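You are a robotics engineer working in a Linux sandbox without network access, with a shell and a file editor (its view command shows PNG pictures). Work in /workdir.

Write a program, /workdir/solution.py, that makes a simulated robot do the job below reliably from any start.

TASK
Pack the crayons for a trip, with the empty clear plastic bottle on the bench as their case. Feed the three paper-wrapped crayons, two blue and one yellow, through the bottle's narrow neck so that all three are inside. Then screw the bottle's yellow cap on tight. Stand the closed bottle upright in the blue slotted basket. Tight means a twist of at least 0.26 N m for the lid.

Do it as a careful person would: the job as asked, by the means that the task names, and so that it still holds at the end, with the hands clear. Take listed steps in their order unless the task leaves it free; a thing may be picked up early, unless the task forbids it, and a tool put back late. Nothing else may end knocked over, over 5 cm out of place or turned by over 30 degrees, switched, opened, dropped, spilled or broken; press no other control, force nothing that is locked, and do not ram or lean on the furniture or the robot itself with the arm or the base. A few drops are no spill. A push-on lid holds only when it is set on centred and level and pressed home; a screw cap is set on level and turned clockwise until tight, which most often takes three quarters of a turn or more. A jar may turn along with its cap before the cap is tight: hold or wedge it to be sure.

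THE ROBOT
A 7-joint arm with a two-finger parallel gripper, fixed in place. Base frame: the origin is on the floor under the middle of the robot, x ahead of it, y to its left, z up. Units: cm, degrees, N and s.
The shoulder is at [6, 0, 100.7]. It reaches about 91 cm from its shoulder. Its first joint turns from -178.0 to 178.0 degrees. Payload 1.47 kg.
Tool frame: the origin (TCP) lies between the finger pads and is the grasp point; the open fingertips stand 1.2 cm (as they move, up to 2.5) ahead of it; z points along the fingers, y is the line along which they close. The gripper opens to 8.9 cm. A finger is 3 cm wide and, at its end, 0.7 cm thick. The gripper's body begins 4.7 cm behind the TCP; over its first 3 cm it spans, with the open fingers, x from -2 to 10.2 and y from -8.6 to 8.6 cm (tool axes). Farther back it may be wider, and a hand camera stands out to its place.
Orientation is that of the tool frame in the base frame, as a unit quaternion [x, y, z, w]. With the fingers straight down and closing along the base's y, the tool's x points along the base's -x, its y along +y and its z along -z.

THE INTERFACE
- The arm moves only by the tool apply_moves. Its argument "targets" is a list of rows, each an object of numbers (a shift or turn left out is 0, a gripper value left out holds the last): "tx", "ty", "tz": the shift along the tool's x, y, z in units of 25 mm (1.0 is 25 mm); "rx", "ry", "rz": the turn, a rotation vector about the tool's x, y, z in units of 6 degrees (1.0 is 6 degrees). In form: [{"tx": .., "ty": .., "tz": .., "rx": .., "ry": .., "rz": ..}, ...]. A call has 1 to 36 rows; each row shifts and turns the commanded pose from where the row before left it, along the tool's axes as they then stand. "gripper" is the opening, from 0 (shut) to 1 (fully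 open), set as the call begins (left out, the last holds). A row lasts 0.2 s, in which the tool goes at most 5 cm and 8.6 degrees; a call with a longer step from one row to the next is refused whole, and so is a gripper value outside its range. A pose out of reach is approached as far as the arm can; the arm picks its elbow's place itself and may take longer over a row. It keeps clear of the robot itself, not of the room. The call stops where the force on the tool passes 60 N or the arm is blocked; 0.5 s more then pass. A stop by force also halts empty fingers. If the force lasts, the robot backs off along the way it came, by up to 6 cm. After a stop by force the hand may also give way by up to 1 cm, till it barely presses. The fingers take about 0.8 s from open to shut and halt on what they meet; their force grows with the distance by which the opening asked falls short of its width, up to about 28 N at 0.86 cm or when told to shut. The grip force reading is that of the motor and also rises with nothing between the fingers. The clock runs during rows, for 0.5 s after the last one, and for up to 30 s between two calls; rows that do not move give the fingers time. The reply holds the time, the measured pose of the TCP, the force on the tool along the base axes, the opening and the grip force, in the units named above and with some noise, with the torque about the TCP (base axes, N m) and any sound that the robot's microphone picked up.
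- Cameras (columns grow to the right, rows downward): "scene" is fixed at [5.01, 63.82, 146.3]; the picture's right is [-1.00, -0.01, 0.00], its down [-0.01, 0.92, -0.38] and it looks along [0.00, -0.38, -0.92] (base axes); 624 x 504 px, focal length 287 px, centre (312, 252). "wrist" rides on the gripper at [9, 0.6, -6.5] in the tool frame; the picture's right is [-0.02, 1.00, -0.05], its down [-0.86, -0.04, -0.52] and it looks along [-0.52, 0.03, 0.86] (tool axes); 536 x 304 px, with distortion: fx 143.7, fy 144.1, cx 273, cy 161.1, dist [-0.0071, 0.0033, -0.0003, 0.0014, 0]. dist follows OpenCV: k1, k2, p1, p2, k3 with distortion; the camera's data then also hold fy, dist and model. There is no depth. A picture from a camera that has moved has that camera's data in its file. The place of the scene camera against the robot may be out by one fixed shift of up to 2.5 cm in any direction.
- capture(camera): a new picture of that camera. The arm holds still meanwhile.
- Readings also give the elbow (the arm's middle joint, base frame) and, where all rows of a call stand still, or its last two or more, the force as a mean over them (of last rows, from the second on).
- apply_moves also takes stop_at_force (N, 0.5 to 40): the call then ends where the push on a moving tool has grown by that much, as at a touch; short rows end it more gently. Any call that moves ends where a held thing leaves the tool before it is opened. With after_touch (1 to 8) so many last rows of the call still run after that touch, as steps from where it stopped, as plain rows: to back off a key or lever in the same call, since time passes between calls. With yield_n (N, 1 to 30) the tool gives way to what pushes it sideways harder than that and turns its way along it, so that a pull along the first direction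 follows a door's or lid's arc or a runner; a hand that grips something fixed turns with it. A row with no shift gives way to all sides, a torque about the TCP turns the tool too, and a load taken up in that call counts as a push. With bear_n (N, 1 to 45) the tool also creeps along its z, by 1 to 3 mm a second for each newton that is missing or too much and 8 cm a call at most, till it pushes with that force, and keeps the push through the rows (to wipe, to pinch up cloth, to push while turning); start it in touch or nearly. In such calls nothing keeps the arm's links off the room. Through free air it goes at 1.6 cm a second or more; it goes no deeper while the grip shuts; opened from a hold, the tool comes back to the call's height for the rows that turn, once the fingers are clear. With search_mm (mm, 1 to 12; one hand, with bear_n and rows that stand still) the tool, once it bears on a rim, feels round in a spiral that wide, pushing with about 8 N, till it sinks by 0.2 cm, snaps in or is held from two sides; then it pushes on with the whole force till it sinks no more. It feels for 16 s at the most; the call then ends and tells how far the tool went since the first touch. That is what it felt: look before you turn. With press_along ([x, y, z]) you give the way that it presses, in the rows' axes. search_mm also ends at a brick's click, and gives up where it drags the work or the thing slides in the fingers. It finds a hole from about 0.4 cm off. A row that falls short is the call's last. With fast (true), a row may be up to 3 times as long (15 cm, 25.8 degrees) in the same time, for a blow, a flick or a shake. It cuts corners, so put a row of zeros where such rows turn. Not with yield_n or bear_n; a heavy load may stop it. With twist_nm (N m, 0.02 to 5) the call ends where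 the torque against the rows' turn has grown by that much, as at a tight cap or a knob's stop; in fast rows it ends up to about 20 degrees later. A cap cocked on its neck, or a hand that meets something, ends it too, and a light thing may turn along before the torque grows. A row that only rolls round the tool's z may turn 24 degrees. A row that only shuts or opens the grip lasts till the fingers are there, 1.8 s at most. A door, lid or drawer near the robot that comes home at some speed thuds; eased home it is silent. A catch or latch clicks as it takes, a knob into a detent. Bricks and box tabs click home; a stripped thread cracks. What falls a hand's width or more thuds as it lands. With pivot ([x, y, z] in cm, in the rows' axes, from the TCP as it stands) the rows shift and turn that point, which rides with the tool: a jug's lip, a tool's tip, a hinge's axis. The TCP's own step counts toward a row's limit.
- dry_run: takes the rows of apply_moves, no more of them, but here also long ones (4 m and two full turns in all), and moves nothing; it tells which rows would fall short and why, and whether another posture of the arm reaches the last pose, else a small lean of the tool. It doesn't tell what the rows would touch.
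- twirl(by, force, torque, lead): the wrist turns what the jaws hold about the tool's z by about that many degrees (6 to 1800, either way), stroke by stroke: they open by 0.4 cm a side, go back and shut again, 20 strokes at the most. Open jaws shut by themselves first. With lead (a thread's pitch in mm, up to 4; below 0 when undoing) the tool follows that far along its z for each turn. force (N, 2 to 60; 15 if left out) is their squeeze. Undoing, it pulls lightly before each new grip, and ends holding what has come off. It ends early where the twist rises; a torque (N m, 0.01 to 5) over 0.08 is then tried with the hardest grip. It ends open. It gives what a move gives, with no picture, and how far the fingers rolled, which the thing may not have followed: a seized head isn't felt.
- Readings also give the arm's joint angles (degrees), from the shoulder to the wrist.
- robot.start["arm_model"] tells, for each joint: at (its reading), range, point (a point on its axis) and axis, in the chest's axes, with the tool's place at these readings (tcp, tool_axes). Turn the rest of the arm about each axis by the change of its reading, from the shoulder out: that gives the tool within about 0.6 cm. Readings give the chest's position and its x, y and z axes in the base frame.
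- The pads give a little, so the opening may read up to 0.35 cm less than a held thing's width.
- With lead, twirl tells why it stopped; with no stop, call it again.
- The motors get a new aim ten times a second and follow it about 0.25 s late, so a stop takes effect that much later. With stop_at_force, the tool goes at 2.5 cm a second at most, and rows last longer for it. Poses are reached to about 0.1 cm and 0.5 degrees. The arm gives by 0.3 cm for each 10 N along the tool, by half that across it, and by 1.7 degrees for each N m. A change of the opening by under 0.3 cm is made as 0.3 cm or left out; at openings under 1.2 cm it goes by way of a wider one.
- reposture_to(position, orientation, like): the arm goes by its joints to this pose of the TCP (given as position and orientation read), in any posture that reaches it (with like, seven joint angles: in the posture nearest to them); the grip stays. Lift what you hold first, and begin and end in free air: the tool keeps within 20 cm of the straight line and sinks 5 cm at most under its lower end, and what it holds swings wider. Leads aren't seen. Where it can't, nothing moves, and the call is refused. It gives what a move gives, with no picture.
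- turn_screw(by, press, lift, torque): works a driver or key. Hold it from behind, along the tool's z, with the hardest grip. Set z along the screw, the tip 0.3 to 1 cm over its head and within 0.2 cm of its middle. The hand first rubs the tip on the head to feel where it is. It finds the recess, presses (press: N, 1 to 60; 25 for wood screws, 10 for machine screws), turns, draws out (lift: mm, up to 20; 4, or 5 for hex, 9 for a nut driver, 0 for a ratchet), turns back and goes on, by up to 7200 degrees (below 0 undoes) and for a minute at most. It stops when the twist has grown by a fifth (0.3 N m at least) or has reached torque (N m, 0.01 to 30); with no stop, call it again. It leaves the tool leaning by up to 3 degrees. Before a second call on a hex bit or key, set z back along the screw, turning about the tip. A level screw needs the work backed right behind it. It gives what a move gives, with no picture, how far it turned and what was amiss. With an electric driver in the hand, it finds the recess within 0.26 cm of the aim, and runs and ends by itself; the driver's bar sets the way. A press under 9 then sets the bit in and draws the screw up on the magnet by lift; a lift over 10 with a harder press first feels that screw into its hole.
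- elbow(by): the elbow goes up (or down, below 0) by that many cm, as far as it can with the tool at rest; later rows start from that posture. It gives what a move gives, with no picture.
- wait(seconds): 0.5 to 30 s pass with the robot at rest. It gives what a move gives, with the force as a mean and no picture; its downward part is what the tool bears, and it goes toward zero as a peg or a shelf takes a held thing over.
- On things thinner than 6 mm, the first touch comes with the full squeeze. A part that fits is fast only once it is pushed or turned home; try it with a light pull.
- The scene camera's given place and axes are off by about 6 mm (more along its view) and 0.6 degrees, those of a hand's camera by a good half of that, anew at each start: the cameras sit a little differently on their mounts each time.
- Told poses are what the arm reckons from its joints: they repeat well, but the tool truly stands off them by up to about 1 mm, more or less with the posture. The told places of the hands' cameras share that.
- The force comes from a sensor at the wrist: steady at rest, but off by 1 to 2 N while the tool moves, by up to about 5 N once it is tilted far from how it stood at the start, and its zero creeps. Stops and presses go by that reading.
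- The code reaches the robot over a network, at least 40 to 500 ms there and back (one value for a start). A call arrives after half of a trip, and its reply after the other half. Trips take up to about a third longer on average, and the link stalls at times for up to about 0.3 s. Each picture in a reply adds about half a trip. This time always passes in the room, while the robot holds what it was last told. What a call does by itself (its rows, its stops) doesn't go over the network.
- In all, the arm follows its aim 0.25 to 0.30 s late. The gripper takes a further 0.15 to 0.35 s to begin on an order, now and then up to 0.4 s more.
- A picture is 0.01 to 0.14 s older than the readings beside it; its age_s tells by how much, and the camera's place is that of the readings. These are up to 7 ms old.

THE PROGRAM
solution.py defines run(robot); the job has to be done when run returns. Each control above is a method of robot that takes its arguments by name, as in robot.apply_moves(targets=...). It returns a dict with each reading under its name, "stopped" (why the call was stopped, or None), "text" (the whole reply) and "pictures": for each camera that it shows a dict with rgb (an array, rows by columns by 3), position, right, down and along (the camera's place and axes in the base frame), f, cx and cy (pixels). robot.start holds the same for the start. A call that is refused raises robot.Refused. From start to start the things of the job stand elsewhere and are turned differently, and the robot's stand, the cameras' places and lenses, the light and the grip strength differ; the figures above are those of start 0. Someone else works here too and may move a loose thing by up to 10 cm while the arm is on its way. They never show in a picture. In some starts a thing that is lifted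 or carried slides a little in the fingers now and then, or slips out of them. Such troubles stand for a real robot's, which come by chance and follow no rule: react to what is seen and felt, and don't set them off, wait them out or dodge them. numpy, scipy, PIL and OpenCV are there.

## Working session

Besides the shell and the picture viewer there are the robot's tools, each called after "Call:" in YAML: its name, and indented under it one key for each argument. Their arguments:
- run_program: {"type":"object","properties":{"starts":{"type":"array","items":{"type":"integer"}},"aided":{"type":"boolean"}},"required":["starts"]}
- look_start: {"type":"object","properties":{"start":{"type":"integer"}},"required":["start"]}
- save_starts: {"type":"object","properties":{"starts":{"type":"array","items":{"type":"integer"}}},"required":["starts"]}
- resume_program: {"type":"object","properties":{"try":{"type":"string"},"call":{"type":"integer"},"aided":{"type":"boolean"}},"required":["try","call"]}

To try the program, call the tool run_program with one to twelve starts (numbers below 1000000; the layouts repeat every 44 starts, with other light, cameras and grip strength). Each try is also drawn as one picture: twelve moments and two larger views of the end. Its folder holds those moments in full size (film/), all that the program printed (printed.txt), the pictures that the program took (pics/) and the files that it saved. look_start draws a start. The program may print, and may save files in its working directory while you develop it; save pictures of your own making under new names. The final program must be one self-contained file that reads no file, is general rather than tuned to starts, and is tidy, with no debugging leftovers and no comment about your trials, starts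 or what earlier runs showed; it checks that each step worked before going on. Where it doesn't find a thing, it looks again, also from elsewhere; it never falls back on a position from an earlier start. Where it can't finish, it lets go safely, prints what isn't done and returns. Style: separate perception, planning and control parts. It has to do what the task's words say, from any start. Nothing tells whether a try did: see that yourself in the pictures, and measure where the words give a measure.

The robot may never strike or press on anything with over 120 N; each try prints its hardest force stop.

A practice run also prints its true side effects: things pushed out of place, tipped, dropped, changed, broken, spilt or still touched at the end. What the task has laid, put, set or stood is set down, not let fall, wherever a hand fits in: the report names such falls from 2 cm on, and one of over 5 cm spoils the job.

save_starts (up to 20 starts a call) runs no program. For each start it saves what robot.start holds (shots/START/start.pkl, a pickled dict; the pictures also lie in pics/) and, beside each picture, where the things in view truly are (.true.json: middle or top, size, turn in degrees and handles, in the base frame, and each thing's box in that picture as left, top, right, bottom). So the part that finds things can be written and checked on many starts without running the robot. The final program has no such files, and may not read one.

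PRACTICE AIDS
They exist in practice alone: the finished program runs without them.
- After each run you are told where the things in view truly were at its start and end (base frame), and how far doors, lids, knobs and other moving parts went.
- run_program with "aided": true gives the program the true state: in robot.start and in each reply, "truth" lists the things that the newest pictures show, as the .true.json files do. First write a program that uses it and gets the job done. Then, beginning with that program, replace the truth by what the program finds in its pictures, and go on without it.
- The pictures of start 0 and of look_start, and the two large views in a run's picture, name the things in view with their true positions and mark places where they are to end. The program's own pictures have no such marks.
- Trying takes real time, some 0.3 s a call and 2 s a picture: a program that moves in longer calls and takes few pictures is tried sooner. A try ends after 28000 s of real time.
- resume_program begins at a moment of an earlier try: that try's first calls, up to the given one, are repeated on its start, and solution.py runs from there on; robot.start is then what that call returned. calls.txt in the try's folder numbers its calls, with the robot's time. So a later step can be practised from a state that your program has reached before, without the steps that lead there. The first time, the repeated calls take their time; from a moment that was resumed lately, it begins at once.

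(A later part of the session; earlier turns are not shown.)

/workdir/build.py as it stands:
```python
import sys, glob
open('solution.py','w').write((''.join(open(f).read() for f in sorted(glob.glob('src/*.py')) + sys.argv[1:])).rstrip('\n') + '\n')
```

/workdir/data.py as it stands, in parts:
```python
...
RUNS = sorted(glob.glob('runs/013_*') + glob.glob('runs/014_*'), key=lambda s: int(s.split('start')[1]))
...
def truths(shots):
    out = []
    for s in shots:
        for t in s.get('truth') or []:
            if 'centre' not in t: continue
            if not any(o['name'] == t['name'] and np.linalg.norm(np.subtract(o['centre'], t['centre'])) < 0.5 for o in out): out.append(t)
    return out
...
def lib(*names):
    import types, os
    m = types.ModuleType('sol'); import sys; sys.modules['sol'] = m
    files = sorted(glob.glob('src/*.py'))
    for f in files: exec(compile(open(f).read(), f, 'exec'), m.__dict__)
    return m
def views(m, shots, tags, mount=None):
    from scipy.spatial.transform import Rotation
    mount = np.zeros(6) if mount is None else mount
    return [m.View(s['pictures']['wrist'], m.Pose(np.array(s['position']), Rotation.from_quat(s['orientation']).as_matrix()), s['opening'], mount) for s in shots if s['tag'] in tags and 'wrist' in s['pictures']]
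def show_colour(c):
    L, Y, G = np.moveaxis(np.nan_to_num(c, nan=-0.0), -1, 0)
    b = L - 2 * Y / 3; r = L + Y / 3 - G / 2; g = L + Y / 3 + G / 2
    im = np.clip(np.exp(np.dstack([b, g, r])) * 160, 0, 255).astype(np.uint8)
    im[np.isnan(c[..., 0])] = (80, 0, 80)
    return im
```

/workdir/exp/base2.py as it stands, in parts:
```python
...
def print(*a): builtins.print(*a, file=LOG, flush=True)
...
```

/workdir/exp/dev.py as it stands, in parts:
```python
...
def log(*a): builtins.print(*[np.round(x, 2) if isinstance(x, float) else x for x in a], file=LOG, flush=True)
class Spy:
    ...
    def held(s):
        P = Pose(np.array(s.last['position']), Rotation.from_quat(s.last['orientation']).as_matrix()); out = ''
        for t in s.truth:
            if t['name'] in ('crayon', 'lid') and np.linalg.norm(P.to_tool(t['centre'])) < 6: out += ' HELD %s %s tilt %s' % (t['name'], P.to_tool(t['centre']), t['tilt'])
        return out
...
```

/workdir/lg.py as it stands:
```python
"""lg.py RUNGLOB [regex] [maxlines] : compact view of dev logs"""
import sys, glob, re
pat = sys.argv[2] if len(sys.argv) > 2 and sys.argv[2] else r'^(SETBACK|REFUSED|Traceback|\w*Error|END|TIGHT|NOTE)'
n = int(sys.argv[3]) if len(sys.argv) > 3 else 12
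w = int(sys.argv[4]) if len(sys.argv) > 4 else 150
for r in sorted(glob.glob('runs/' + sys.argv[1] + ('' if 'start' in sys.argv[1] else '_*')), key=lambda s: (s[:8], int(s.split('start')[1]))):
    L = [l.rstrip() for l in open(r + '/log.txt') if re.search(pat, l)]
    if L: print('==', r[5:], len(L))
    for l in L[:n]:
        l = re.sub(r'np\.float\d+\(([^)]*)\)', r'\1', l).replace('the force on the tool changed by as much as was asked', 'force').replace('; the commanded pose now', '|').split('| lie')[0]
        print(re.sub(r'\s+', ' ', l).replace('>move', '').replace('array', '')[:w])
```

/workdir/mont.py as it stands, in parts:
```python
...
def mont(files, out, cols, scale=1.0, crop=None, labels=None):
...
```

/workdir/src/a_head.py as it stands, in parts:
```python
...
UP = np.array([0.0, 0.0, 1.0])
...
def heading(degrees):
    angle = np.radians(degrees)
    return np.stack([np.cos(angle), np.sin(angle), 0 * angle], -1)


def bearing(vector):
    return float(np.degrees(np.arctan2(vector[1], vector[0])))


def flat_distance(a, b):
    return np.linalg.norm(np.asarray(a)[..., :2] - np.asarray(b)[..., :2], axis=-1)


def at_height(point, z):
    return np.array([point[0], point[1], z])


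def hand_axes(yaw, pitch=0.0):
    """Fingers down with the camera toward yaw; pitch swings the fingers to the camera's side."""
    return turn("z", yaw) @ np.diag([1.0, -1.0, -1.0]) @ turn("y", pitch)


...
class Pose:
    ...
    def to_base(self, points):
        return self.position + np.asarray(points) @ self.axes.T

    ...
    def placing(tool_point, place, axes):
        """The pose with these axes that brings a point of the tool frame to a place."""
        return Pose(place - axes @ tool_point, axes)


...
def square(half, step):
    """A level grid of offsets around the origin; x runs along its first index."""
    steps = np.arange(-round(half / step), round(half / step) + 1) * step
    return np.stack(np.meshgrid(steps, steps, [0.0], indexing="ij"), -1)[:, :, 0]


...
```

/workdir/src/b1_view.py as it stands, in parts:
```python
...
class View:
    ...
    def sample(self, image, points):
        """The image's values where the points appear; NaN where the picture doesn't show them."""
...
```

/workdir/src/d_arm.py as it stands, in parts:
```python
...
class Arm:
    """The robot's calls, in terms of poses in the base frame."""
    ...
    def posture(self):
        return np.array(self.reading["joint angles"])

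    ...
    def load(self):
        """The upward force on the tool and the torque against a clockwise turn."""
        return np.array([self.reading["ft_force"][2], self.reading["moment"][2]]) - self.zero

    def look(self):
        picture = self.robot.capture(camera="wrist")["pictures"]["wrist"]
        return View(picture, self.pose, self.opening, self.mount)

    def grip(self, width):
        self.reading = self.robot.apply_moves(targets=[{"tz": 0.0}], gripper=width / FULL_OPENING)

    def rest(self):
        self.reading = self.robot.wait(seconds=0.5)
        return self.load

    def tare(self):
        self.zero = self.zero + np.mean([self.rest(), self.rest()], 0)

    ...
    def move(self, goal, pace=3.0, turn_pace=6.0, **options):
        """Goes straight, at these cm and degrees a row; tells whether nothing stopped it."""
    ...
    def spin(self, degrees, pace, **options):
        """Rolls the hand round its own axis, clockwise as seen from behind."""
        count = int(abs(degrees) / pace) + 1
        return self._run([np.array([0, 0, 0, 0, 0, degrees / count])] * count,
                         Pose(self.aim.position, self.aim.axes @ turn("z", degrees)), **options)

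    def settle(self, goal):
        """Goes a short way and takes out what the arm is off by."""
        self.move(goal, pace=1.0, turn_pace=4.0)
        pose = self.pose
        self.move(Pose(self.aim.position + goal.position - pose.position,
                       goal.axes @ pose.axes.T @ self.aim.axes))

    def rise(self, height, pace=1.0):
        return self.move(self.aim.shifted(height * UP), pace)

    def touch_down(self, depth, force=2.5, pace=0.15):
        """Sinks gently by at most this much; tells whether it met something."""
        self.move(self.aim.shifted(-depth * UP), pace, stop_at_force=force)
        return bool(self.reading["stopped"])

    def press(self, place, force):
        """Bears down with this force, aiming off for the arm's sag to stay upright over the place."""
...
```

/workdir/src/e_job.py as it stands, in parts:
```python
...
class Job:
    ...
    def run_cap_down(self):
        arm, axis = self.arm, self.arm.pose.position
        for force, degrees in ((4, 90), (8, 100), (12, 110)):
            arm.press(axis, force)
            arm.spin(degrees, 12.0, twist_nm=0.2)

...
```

```bash
cd /workdir
cat > exp/hook.py <<'E'

def _run(robot):
    arm = Arm(robot); yaw = bearing(arm.pose.axes[:, 0]); e = heading(yaw); lead = np.array([0, 0, 2.65])
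    def bottle():
        arm.look(); return np.array([t['centre'] for t in SPY.truth if t['name'] == 'water bottle'][0])
    mouth = np.array([17.5, 46.95, 96.45]) + ERR[0] * e + ERR[1] * heading(yaw + 90)
    edge = lead + [1.4, 0, 0]
    def pose(off, h, pitch): return Pose.placing(edge, mouth + (1.4 + off) * e + h * UP, hand_axes(yaw, pitch))
    arm.settle(pose(0.5, 0.5, 0)); arm.touch_down(1.2, 1.5, 0.12)
    mouth[2] = arm.pose.to_base(lead)[2]; log('NOTE rim', mouth)
    for p in [(0.5, 0.3, 0), (0.55, 0.3, -14), (0.55, -0.22, -14), (-0.4, -0.22, -14), (-0.4, -0.25, 0), (0, -0.25, 0)]:
        arm.move(pose(*p), 0.15, 2.0); log('NOTE', p, arm.pose.to_base(lead) - mouth, arm.reading['ft_force'], bottle(), SPY.held())
    arm.touch_down(1.0, 2.5, 0.12); log('NOTE', arm.pose.to_base(lead) - mouth, bottle())
    arm.grip(4.0); arm.rise(5); arm.move(Pose(arm.aim.position + 10 * UP, hand_axes(yaw, 70)))
ERR = (0.0, 0.22)
E
python3 build.py exp/dev.py exp/hook.py
```

```text
(no output)
```

Call:
resume_program:
  try: "021_start14"
  call: 61
  aided: true

```text
start 14: the program ran to its end; ended at 108 s after 20 calls; force stops 0; side effects: none; picture: runs/024_start14/film.png
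truly, at the start (base frame, cm): crayon middle [21.2, 39.1, 75.6], turned 89.0 degrees; crayon middle [0.3, 54.6, 75.6], turned 3.0 degrees; crayon middle [8.2, 59.1, 75.6], turned -53.0 degrees; water bottle middle [17.5, 46.9, 85.8], turned -60.0 degrees; blue waste basket top [54.8, 30.7, 75.5], turned 45.0 degrees; waste basket middle [54.8, 30.7, 85.7], turned 45.0 degrees; lid middle [37.0, 37.4, 75.8], turned 40.0 degrees
truly, at the end (base frame, cm): crayon middle [21.2, 39.1, 75.6], turned 89.0 degrees; crayon middle [0.3, 54.6, 75.6], turned 3.0 degrees; crayon middle [8.2, 59.1, 75.6], turned -53.0 degrees; water bottle middle [17.8, 46.8, 85.8], turned -60.0 degrees; blue waste basket top [54.8, 30.7, 75.5], turned 45.0 degrees; lid middle [17.9, 46.8, 96.5], turned -124.0 degrees; green basket's bag middle [23.8, 78.4, 89.0]; green basket's bag drawstring middle [24.0, 79.3, 89.3]; waste basket middle [24.0, 78.3, 85.7], turned 44.0 degrees; orange peel middle [23.9, 78.3, 83.2], turned 114.0 degrees; outer folded bag strip middle [39.2, 62.5, 76.4], its own corners [[27.4, 59.5, 75.2], [35.7, 50.8, 75.2], [43.4, 58.2, 75.2], [35.2, 66.9, 75.2]], 37% lying open; bin bag roll middle [40.7, 63.9, 77.1], turned -46.0 degrees; inner folded bag strip middle [40.7, 63.8, 76.8], its own corners [[35.2, 66.9, 75.2], [43.5, 58.3, 75.2], [45.1, 59.7, 75.3], [36.8, 68.4, 75.3]], 15% lying open; wad of stained kitchen paper middle [24.1, 78.5, 79.1], turned 129.0 degrees; paper ball middle [48.6, 50.0, 77.5], turned 3.0 degrees
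```

```bash
cd /workdir && python3 lg.py 024 '' 24 230; sed -i 's/^ERR = .*/ERR = (0.2, -0.2)/' exp/hook.py;  python3 build.py exp/dev.py exp/hook.py
```

```text
== 024_start14 8
NOTE rim [17.66 46.8 96.44]
NOTE (0.5, 0.3, 0) [-0.31 -0.37 0.3 ] [0.3, 0.1, -0.1] [17.5 46.9 85.8] HELD lid [0.05 0.02 1.89] tilt 0
NOTE (0.55, 0.3, -14) [-0.39 -0.45 0.59] [0.2, -0.1, 0.2] [17.5 46.9 85.8] HELD lid [0.06 0.02 1.94] tilt 14
NOTE (0.55, -0.22, -14) [-0.42 -0.41 0.06] [0.4, 0.3, -0.3] [17.5 46.9 85.8] HELD lid [-0.08 -0.03 1.95] tilt 14
NOTE (-0.4, -0.22, -14) [0.24 0.23 0.12] [0.1, -0.7, 0.0] [17.7 47. 85.9] HELD lid [ 0.01 -0.01 1.99] tilt 14
NOTE (-0.4, -0.25, 0) [ 0.25 0.26 -0.27] [0.1, 0.1, -0.2] [17.7 46.9 85.8] HELD lid [-0.03 0.04 1.92] tilt 0
NOTE (0, -0.25, 0) [ 0.01 -0.04 -0.29] [0.2, 0.0, -0.2] [17.6 46.9 85.8] HELD lid [-0.05 0.01 1.9 ] tilt 0
NOTE [ 0.06 -0.01 -0.64] [17.8 46.8 85.8]
```

Call:
resume_program:
  try: "021_start14"
  call: 61
  aided: true

```text
start 14: the program ran to its end; ended at 108 s after 20 calls; force stops 0; side effects: none; picture: runs/025_start14/film.png
truly, at the start (base frame, cm): crayon middle [21.2, 39.1, 75.6], turned 89.0 degrees; crayon middle [0.3, 54.6, 75.6], turned 3.0 degrees; crayon middle [8.2, 59.1, 75.6], turned -53.0 degrees; water bottle middle [17.5, 46.9, 85.8], turned -60.0 degrees; blue waste basket top [54.8, 30.7, 75.5], turned 45.0 degrees; waste basket middle [54.8, 30.7, 85.7], turned 45.0 degrees; lid middle [37.0, 37.4, 75.8], turned 40.0 degrees
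truly, at the end (base frame, cm): crayon middle [21.2, 39.1, 75.6], turned 89.0 degrees; crayon middle [0.3, 54.6, 75.6], turned 3.0 degrees; crayon middle [8.2, 59.1, 75.6], turned -53.0 degrees; water bottle middle [17.4, 47.0, 85.8], turned -59.0 degrees; blue waste basket top [54.8, 30.7, 75.5], turned 45.0 degrees; lid middle [17.4, 47.0, 96.5], turned -124.0 degrees; green basket's bag middle [23.8, 78.4, 89.0]; green basket's bag drawstring middle [24.0, 79.3, 89.3]; waste basket middle [24.0, 78.3, 85.7], turned 44.0 degrees; orange peel middle [23.9, 78.3, 83.2], turned 114.0 degrees; outer folded bag strip middle [39.2, 62.5, 76.4], its own corners [[27.4, 59.5, 75.2], [35.7, 50.8, 75.2], [43.4, 58.2, 75.2], [35.2, 66.9, 75.2]], 37% lying open; bin bag roll middle [40.7, 63.9, 77.1], turned -46.0 degrees; inner folded bag strip middle [40.7, 63.8, 76.8], its own corners [[35.2, 66.9, 75.2], [43.5, 58.3, 75.2], [45.1, 59.7, 75.3], [36.8, 68.4, 75.3]], 15% lying open; wad of stained kitchen paper middle [24.1, 78.5, 79.1], turned 129.0 degrees
```

```bash
cd /workdir && python3 lg.py 025 '' 24 230
```

```text
== 025_start14 8
NOTE rim [17.22 46.94 96.44]
NOTE (0.5, 0.3, 0) [-0.33 -0.43 0.27] [0.7, 0.5, -0.5] [17.5 46.9 85.8] HELD lid [0.07 0.05 1.96] tilt 1
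NOTE (0.55, 0.3, -14) [-0.41 -0.48 0.59] [0.2, -0.1, 0.0] [17.5 46.9 85.8] HELD lid [-0.05 0.04 1.97] tilt 14
NOTE (0.55, -0.22, -14) [-0.4 -0.49 0.11] [0.3, 0.0, -0.2] [17.5 46.9 85.8] HELD lid [-0.04 0.05 1.99] tilt 14
NOTE (-0.4, -0.22, -14) [0.21 0.19 0.12] [0.4, -0.5, 0.1] [17.6 47. 85.8] HELD lid [0.02 0.01 1.99] tilt 14
NOTE (-0.4, -0.25, 0) [ 0.28 0.24 -0.3 ] [0.2, 0.2, -0.3] [17.5 47.1 85.8] HELD lid [-0.01 0.01 1.99] tilt 0
NOTE (0, -0.25, 0) [ 0.01 -0.06 -0.26] [0.0, -0.2, -0.3] [17.4 47. 85.8] HELD lid [0. 0.03 1.93] tilt 0
NOTE [ 0.05 -0.03 -0.65] [17.3 46.9 85.8]
```

```bash
cd /workdir && tail -8 runs/025_start14/calls.txt | cut -c1-100; cat > exp/tight.py <<'E'

def _run(robot):
    job = Job(robot); arm = job.arm; axis = arm.pose.position
    def truth():
        arm.look(); return [(t['centre'], [v for k, v in t.items() if k in ('yaw', 'turn', 'turned')], t['tilt']) for t in SPY.truth if t['name'] in ('water bottle', 'lid') and flat_distance(t['centre'], arm.pose.position) < 5]
    def wind(): arm.spin(-150 - arm.posture[6], 22.0); arm.settle(Pose(at_height(axis, arm.pose.position[2]), hand_axes(bearing(arm.pose.axes[:, 0])))); arm.tare()
    def turn_(tag, P, deg=25, pace=3.0, **kw):
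        ok = arm.press(axis, P); t0 = arm.load[1]; r = arm.spin(deg, pace, **kw)
        log('NOTE', tag, ok, r, kw, 't0 %.2f' % t0, arm.load, '%.4f' % (arm.load[1] / arm.load[0]), arm.pose.position - axis, truth())
    job.run_cap_down(); arm.press(axis, 2); arm.grip(3.6); arm.grip(4.4); wind(); arm.grip(0)
    turn_('grip', 30, 40); base = arm.load[1]
    turn_('slow', 30, 15, 1.0); turn_('fast', 30, 46, 23.5)
    for k in (1.0, 1.15, 1.3, 1.5):
        arm.rest(); arm.rest(); arm.rest(); turn_('thr', 30, twist_nm=round(float(k * base - arm.load[1]), 3))
    arm.press(axis, 2); top = arm.pose.position[2]; arm.grip(3.6); arm.grip(4.4); arm.rise(2.0)
    for w in (1.4, 0.0):
        arm.grip(w); wind(); arm.touch_down(2.0)
        for P in (20, 40, 55): turn_('top%.1f' % w, P)
        arm.press(axis, 2); arm.rise(0.8)
    arm.grip(4.6); wind(); arm.spin(100, 22); arm.move(Pose(at_height(axis, top), arm.aim.axes), 0.5); arm.grip(0)
    arm.rise(23, 2); k = np.array([54.8, 30.7, 0]); out = bearing(k - job.kinematics.shoulder); foot = np.array([0, 0, top - 75.2])
    arm.move(Pose.placing(foot, at_height(k, 99.5), hand_axes(out + 100)).__class__.placing(foot, at_height(k, 99.5), Rotation.from_rotvec(-15 * heading(out + 90), degrees=True).as_matrix() @ hand_axes(out + 100)), 2.0)
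    arm.move(Pose.placing(foot, at_height(k, 77), hand_axes(out + 100)), 1.5); arm.tare(); arm.touch_down(3); axis = arm.pose.position
    for P in (20, 30, 38): turn_('basket', P)
    arm.press(axis, 2); arm.grip(3.6); arm.grip(5); arm.rise(4); arm.move(Pose(np.array([30, 20, 120]), hand_axes(out + 100, 70)))
E
python3 build.py exp/dev.py exp/tight.py
```

```text
74 98.2 s capture
75 99.7 s apply_moves
76 99.9 s capture
77 102.2 s apply_moves
78 102.4 s capture
79 103.6 s apply_moves
80 105.4 s apply_moves
81 107.8 s apply_moves
```

Call:
resume_program:
  try: "025_start14"
  call: 77
  aided: true

```text
start 14: the program ran to its end; ended at 337 s after 158 calls; force stops 0; side effects: none; picture: runs/026_start14/film.png
truly, at the start (base frame, cm): crayon middle [21.2, 39.1, 75.6], turned 89.0 degrees; crayon middle [0.3, 54.6, 75.6], turned 3.0 degrees; crayon middle [8.2, 59.1, 75.6], turned -53.0 degrees; water bottle middle [17.5, 46.9, 85.8], turned -60.0 degrees; blue waste basket top [54.8, 30.7, 75.5], turned 45.0 degrees; waste basket middle [54.8, 30.7, 85.7], turned 45.0 degrees; lid middle [37.0, 37.4, 75.8], turned 40.0 degrees
truly, at the end (base frame, cm): crayon middle [21.2, 39.1, 75.6], turned 89.0 degrees; crayon middle [0.3, 54.6, 75.6], turned 3.0 degrees; crayon middle [8.2, 59.1, 75.6], turned -53.0 degrees; water bottle middle [55.1, 30.9, 86.2], turned -118.0 degrees; lid middle [55.1, 30.9, 96.6], turned -93.0 degrees; waste basket middle [54.8, 30.7, 85.7], turned 45.0 degrees
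```

```bash
cd /workdir && python3 lg.py 026 '' 24 200
```

```text
== 026_start14 16
NOTE grip True True {} t0 0.02 [29.45 0.13] 0.0044 [-0.02 0.02 -0.48] [([17.1, 46.9, 85.8], [-128.0], 0), ([17.1, 46.9, 96.2], [-103.0], 0)]
NOTE slow True True {} t0 0.02 [30.25 0.13] 0.0043 [-0.03 0. -0.48] [([17.1, 46.9, 85.8], [-143.0], 0), ([17.1, 46.9, 96.2], [-118.0], 0)]
NOTE fast True True {} t0 0.02 [28.05 0.11] 0.0039 [-0.03 0.06 -0.48] [([17.2, 47.0, 85.8], [171.0], 0), ([17.2, 47.0, 96.2], [-164.0], 0)]
NOTE thr True False {'twist_nm': 0.11} t0 -0.01 [0.65 0. ] 0.0000 [ 0.07 0.09 -0.47] [([17.2, 47.0, 85.8], [170.0], 0), ([17.3, 47.1, 96.2], [-165.0], 0)]
NOTE thr True False {'twist_nm': 0.149} t0 -0.01 [0.95 0. ] 0.0000 [ 0.07 -0.08 -0.46] [([17.3, 46.9, 85.8], [151.0], 0), ([17.3, 46.9, 96.2], [176.0], 0)]
NOTE thr True True {'twist_nm': 0.179} t0 0.01 [32.05 0.13] 0.0041 [-0.35 0.06 -0.49] [([16.9, 47.0, 85.8], [126.0], 0), ([16.9, 47.0, 96.2], [151.0], 0)]
NOTE thr True True {'twist_nm': 0.175} t0 0.07 [29.55 0.12] 0.0041 [ 0. -0.06 -0.49] [([17.3, 46.9, 85.8], [101.0], 0), ([17.3, 46.9, 96.2], [126.0], 0)]
NOTE top1.4 True True {} t0 -0.01 [19.75 0.07] 0.0035 [0.03 0.09 0.88] [([17.4, 46.8, 85.8], [76.0], 0), ([17.4, 46.8, 96.2], [102.0], 0)]
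NOTE top1.4 True True {} t0 0.03 [39.15 0.2 ] 0.0051 [0. 0.04 0.83] [([17.3, 46.7, 85.8], [52.0], 0), ([17.3, 46.7, 96.2], [77.0], 0)]
NOTE top1.4 True True {} t0 -0.01 [55.65 0.23] 0.0041 [-0.03 0.1 0.83] [([17.1, 46.8, 85.8], [27.0], 0), ([17.1, 46.8, 96.2], [52.0], 0)]
NOTE top0.0 True True {} t0 0.01 [20.9 0.09] 0.0041 [-0.09 0.09 0.79] [([16.8, 46.9, 85.8], [2.0], 0), ([16.8, 46.9, 96.2], [27.0], 0)]
NOTE top0.0 True True {} t0 -0.01 [41.2 0.2] 0.0047 [ 0.14 -0.16 0.75] [([17.0, 46.8, 85.8], [-23.0], 0), ([17.0, 46.8, 96.2], [2.0], 0)]
NOTE top0.0 True True {} t0 0.06 [53.7 0.24] 0.0044 [-0.24 0.26 0.73] [([16.7, 47.3, 85.8], [-47.0], 0), ([16.7, 47.3, 96.2], [-23.0], 0)]
NOTE basket True True {} t0 0.00 [18.9 0.08] 0.0042 [ 0.03 0.08 -0.03] [([54.7, 31.1, 86.2], [-68.0], 0), ([54.7, 31.1, 96.6], [-43.0], 0)]
NOTE basket True True {} t0 -0.01 [29.7 0.13] 0.0044 [-0.04 0.11 -0.03] [([54.8, 31.1, 86.2], [-93.0], 0), ([54.8, 31.1, 96.6], [-68.0], 0)]
NOTE basket True True {} t0 0.00 [38.2 0.2] 0.0052 [-0.01 0.03 -0.01] [([55.0, 30.9, 86.2], [-118.0], 0), ([55.0, 30.9, 96.6], [-93.0], 0)]
```

```bash
cd /workdir
cat > exp/t_bench.py <<'E'
import sys; sys.path.insert(0,'.')
from data import *; from mont import mont
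import warnings; warnings.simplefilter('ignore')
m=lib(); ims=[]
for r in RUNS[::2]+RUNS[-1:]:
    S=load(r); V=views(m,S,('survey',)); T=truths(S); bench=[t for t in T if t['name']=='water bottle'][0]['centre'][2]-10.6
    g=np.array([30,40,bench])+m.square(60,1.0)
    C=np.array([v.sample(cv2.GaussianBlur(v.colour,(5,5),2),g) for v in V]); med=np.nanmedian(C,0)
    a=show_colour(med); b=np.clip(128+np.nan_to_num(med[...,1]-med[...,2])*600,0,255).astype(np.uint8)
    ims.append(np.hstack([a,np.dstack([b]*3)]))
mont(ims,'tmp/m.png',4,1.6)
E
python3 exp/t_bench.py
```

```text
(no output)
```

View /workdir/tmp/m.png

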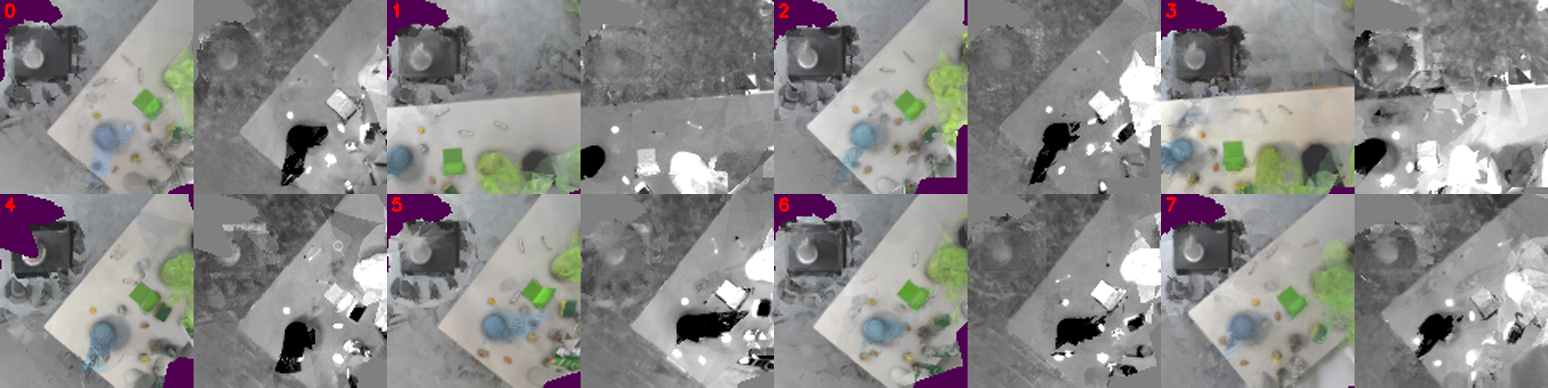

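```bash
cd /workdir && cat > exp/t_bench.py <<'E'
import sys; sys.path.insert(0,'.')
from data import *; from mont import mont
from scipy import ndimage
import warnings; warnings.simplefilter('ignore')
m=lib(); ims=[]
for r in RUNS+['runs/021_start14','runs/021_start102','runs/021_start22','runs/020_start39']:
    S=load(r); V=views(m,S,('survey',)) or views(m,S[:19],('survey>look',)); T=truths(S); bench=[t for t in T if t['name']=='water bottle'][0]['centre'][2]-10.6
    g=np.array([30,40,bench])+m.square(50,1.0)
    C=np.array([v.sample(cv2.GaussianBlur(v.colour,(5,5),2),g) for v in V]); med=np.nan_to_num(np.nanmedian(C,0),nan=-1)
    steep=np.linalg.norm([ndimage.gaussian_gradient_magnitude(med[...,c]*w,1.0) for c,w in enumerate((1,2,2))],axis=0)
    plain=(steep<0.028)&(np.abs(med)<[0.3,0.1,0.07]).all(-1)
    room=ndimage.distance_transform_edt(plain)
    lab,n=ndimage.label(room>2)
    feet=np.array([t['centre'] for t in T if t['name'] in('crayon','water bottle')])
    near=(m.flat_distance(g[:,:,None],feet).min(-1)<9)
    warmth=med[...,1]-med[...,2]
    keep=[k for k in np.unique(lab[near]) if k]
    print(r[14:],[(int((lab==k).sum()),round(float(warmth[lab==k].mean()),3),round(float(med[...,0][lab==k].mean()),2)) for k in range(1,n+1) if (lab==k).sum()>40])
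    a=show_colour(med); a[room>2]=(a[room>2]*0.6+[100,0,0]); k=np.isin(lab,keep); a[k]=a[k]*0.6+[0,0,100]
    ims.append(a)
mont(ims,'tmp/m.png',6,2.4)
E
python3 exp/t_bench.py
```

```text
0 [(365, -0.059, -0.11), (797, 0.027, 0.09), (421, 0.037, 0.16), (380, 0.06, 0.15), (66, -0.015, -0.15), (528, -0.015, -0.1), (58, 0.059, 0.02)]
2 [(271, -0.069, -0.08), (1052, 0.058, 0.17), (139, 0.087, 0.29), (281, -0.02, -0.09)]
5 [(882, -0.041, -0.06), (46, -0.039, -0.12), (1651, 0.027, 0.11), (80, 0.006, 0.24)]
9 [(137, -0.064, -0.13), (1080, 0.019, 0.09), (394, 0.016, 0.21), (232, -0.019, -0.07), (83, 0.024, 0.09)]
12 [(242, -0.043, -0.11), (1462, 0.02, 0.15), (412, -0.012, -0.13), (141, 0.017, 0.15)]
13 [(313, -0.065, -0.12), (1526, 0.024, 0.14), (263, -0.018, -0.15), (144, 0.043, 0.13)]
16 [(68, -0.004, 0.04), (479, -0.022, -0.04), (61, -0.015, -0.06), (386, 0.061, 0.23)]
17 [(140, -0.078, -0.07), (912, 0.013, 0.07), (790, 0.021, 0.16), (55, -0.019, -0.13)]
22 [(225, -0.076, -0.13), (206, -0.002, 0.0), (1003, 0.065, 0.21), (407, -0.015, -0.15)]
23 [(149, -0.065, -0.01), (1657, 0.029, 0.05), (90, 0.038, -0.06), (451, -0.017, -0.09), (92, 0.056, -0.06)]
30 [(289, -0.059, -0.03), (1478, 0.055, 0.12), (610, -0.017, -0.06), (187, 0.103, 0.04)]
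36 [(243, -0.068, -0.04), (1562, 0.04, 0.06), (90, 0.04, 0.05), (190, -0.022, -0.12), (69, 0.05, -0.02), (41, 0.054, 0.03)]
37 [(126, -0.073, -0.18), (1183, 0.029, 0.13), (235, 0.037, 0.23), (378, -0.02, -0.09), (105, 0.038, 0.17)]
39 [(221, -0.047, -0.05), (1285, 0.04, 0.13), (169, 0.076, 0.05), (128, -0.015, -0.13)]
14 [(364, -0.081, -0.16), (1484, 0.018, 0.09), (56, -0.004, -0.01), (51, 0.018, 0.12), (68, 0.031, -0.02), (102, -0.045, -0.16), (49, 0.03, 0.01), (99, 0.035, 0.04), (142, -0.021, -0.06)]
102 [(56, -0.044, 0.0), (235, -0.076, -0.09), (1295, 0.018, 0.15), (66, 0.015, 0.17), (59, 0.036, 0.05), (324, -0.022, -0.21), (98, 0.039, 0.14)]
22 [(470, -0.089, -0.09), (1506, 0.051, 0.17), (48, -0.045, 0.08), (538, -0.017, -0.14)]
39 [(310, -0.072, -0.01), (1533, 0.041, 0.13), (106, 0.082, 0.03), (188, 0.079, 0.06), (379, -0.026, -0.16)]
```

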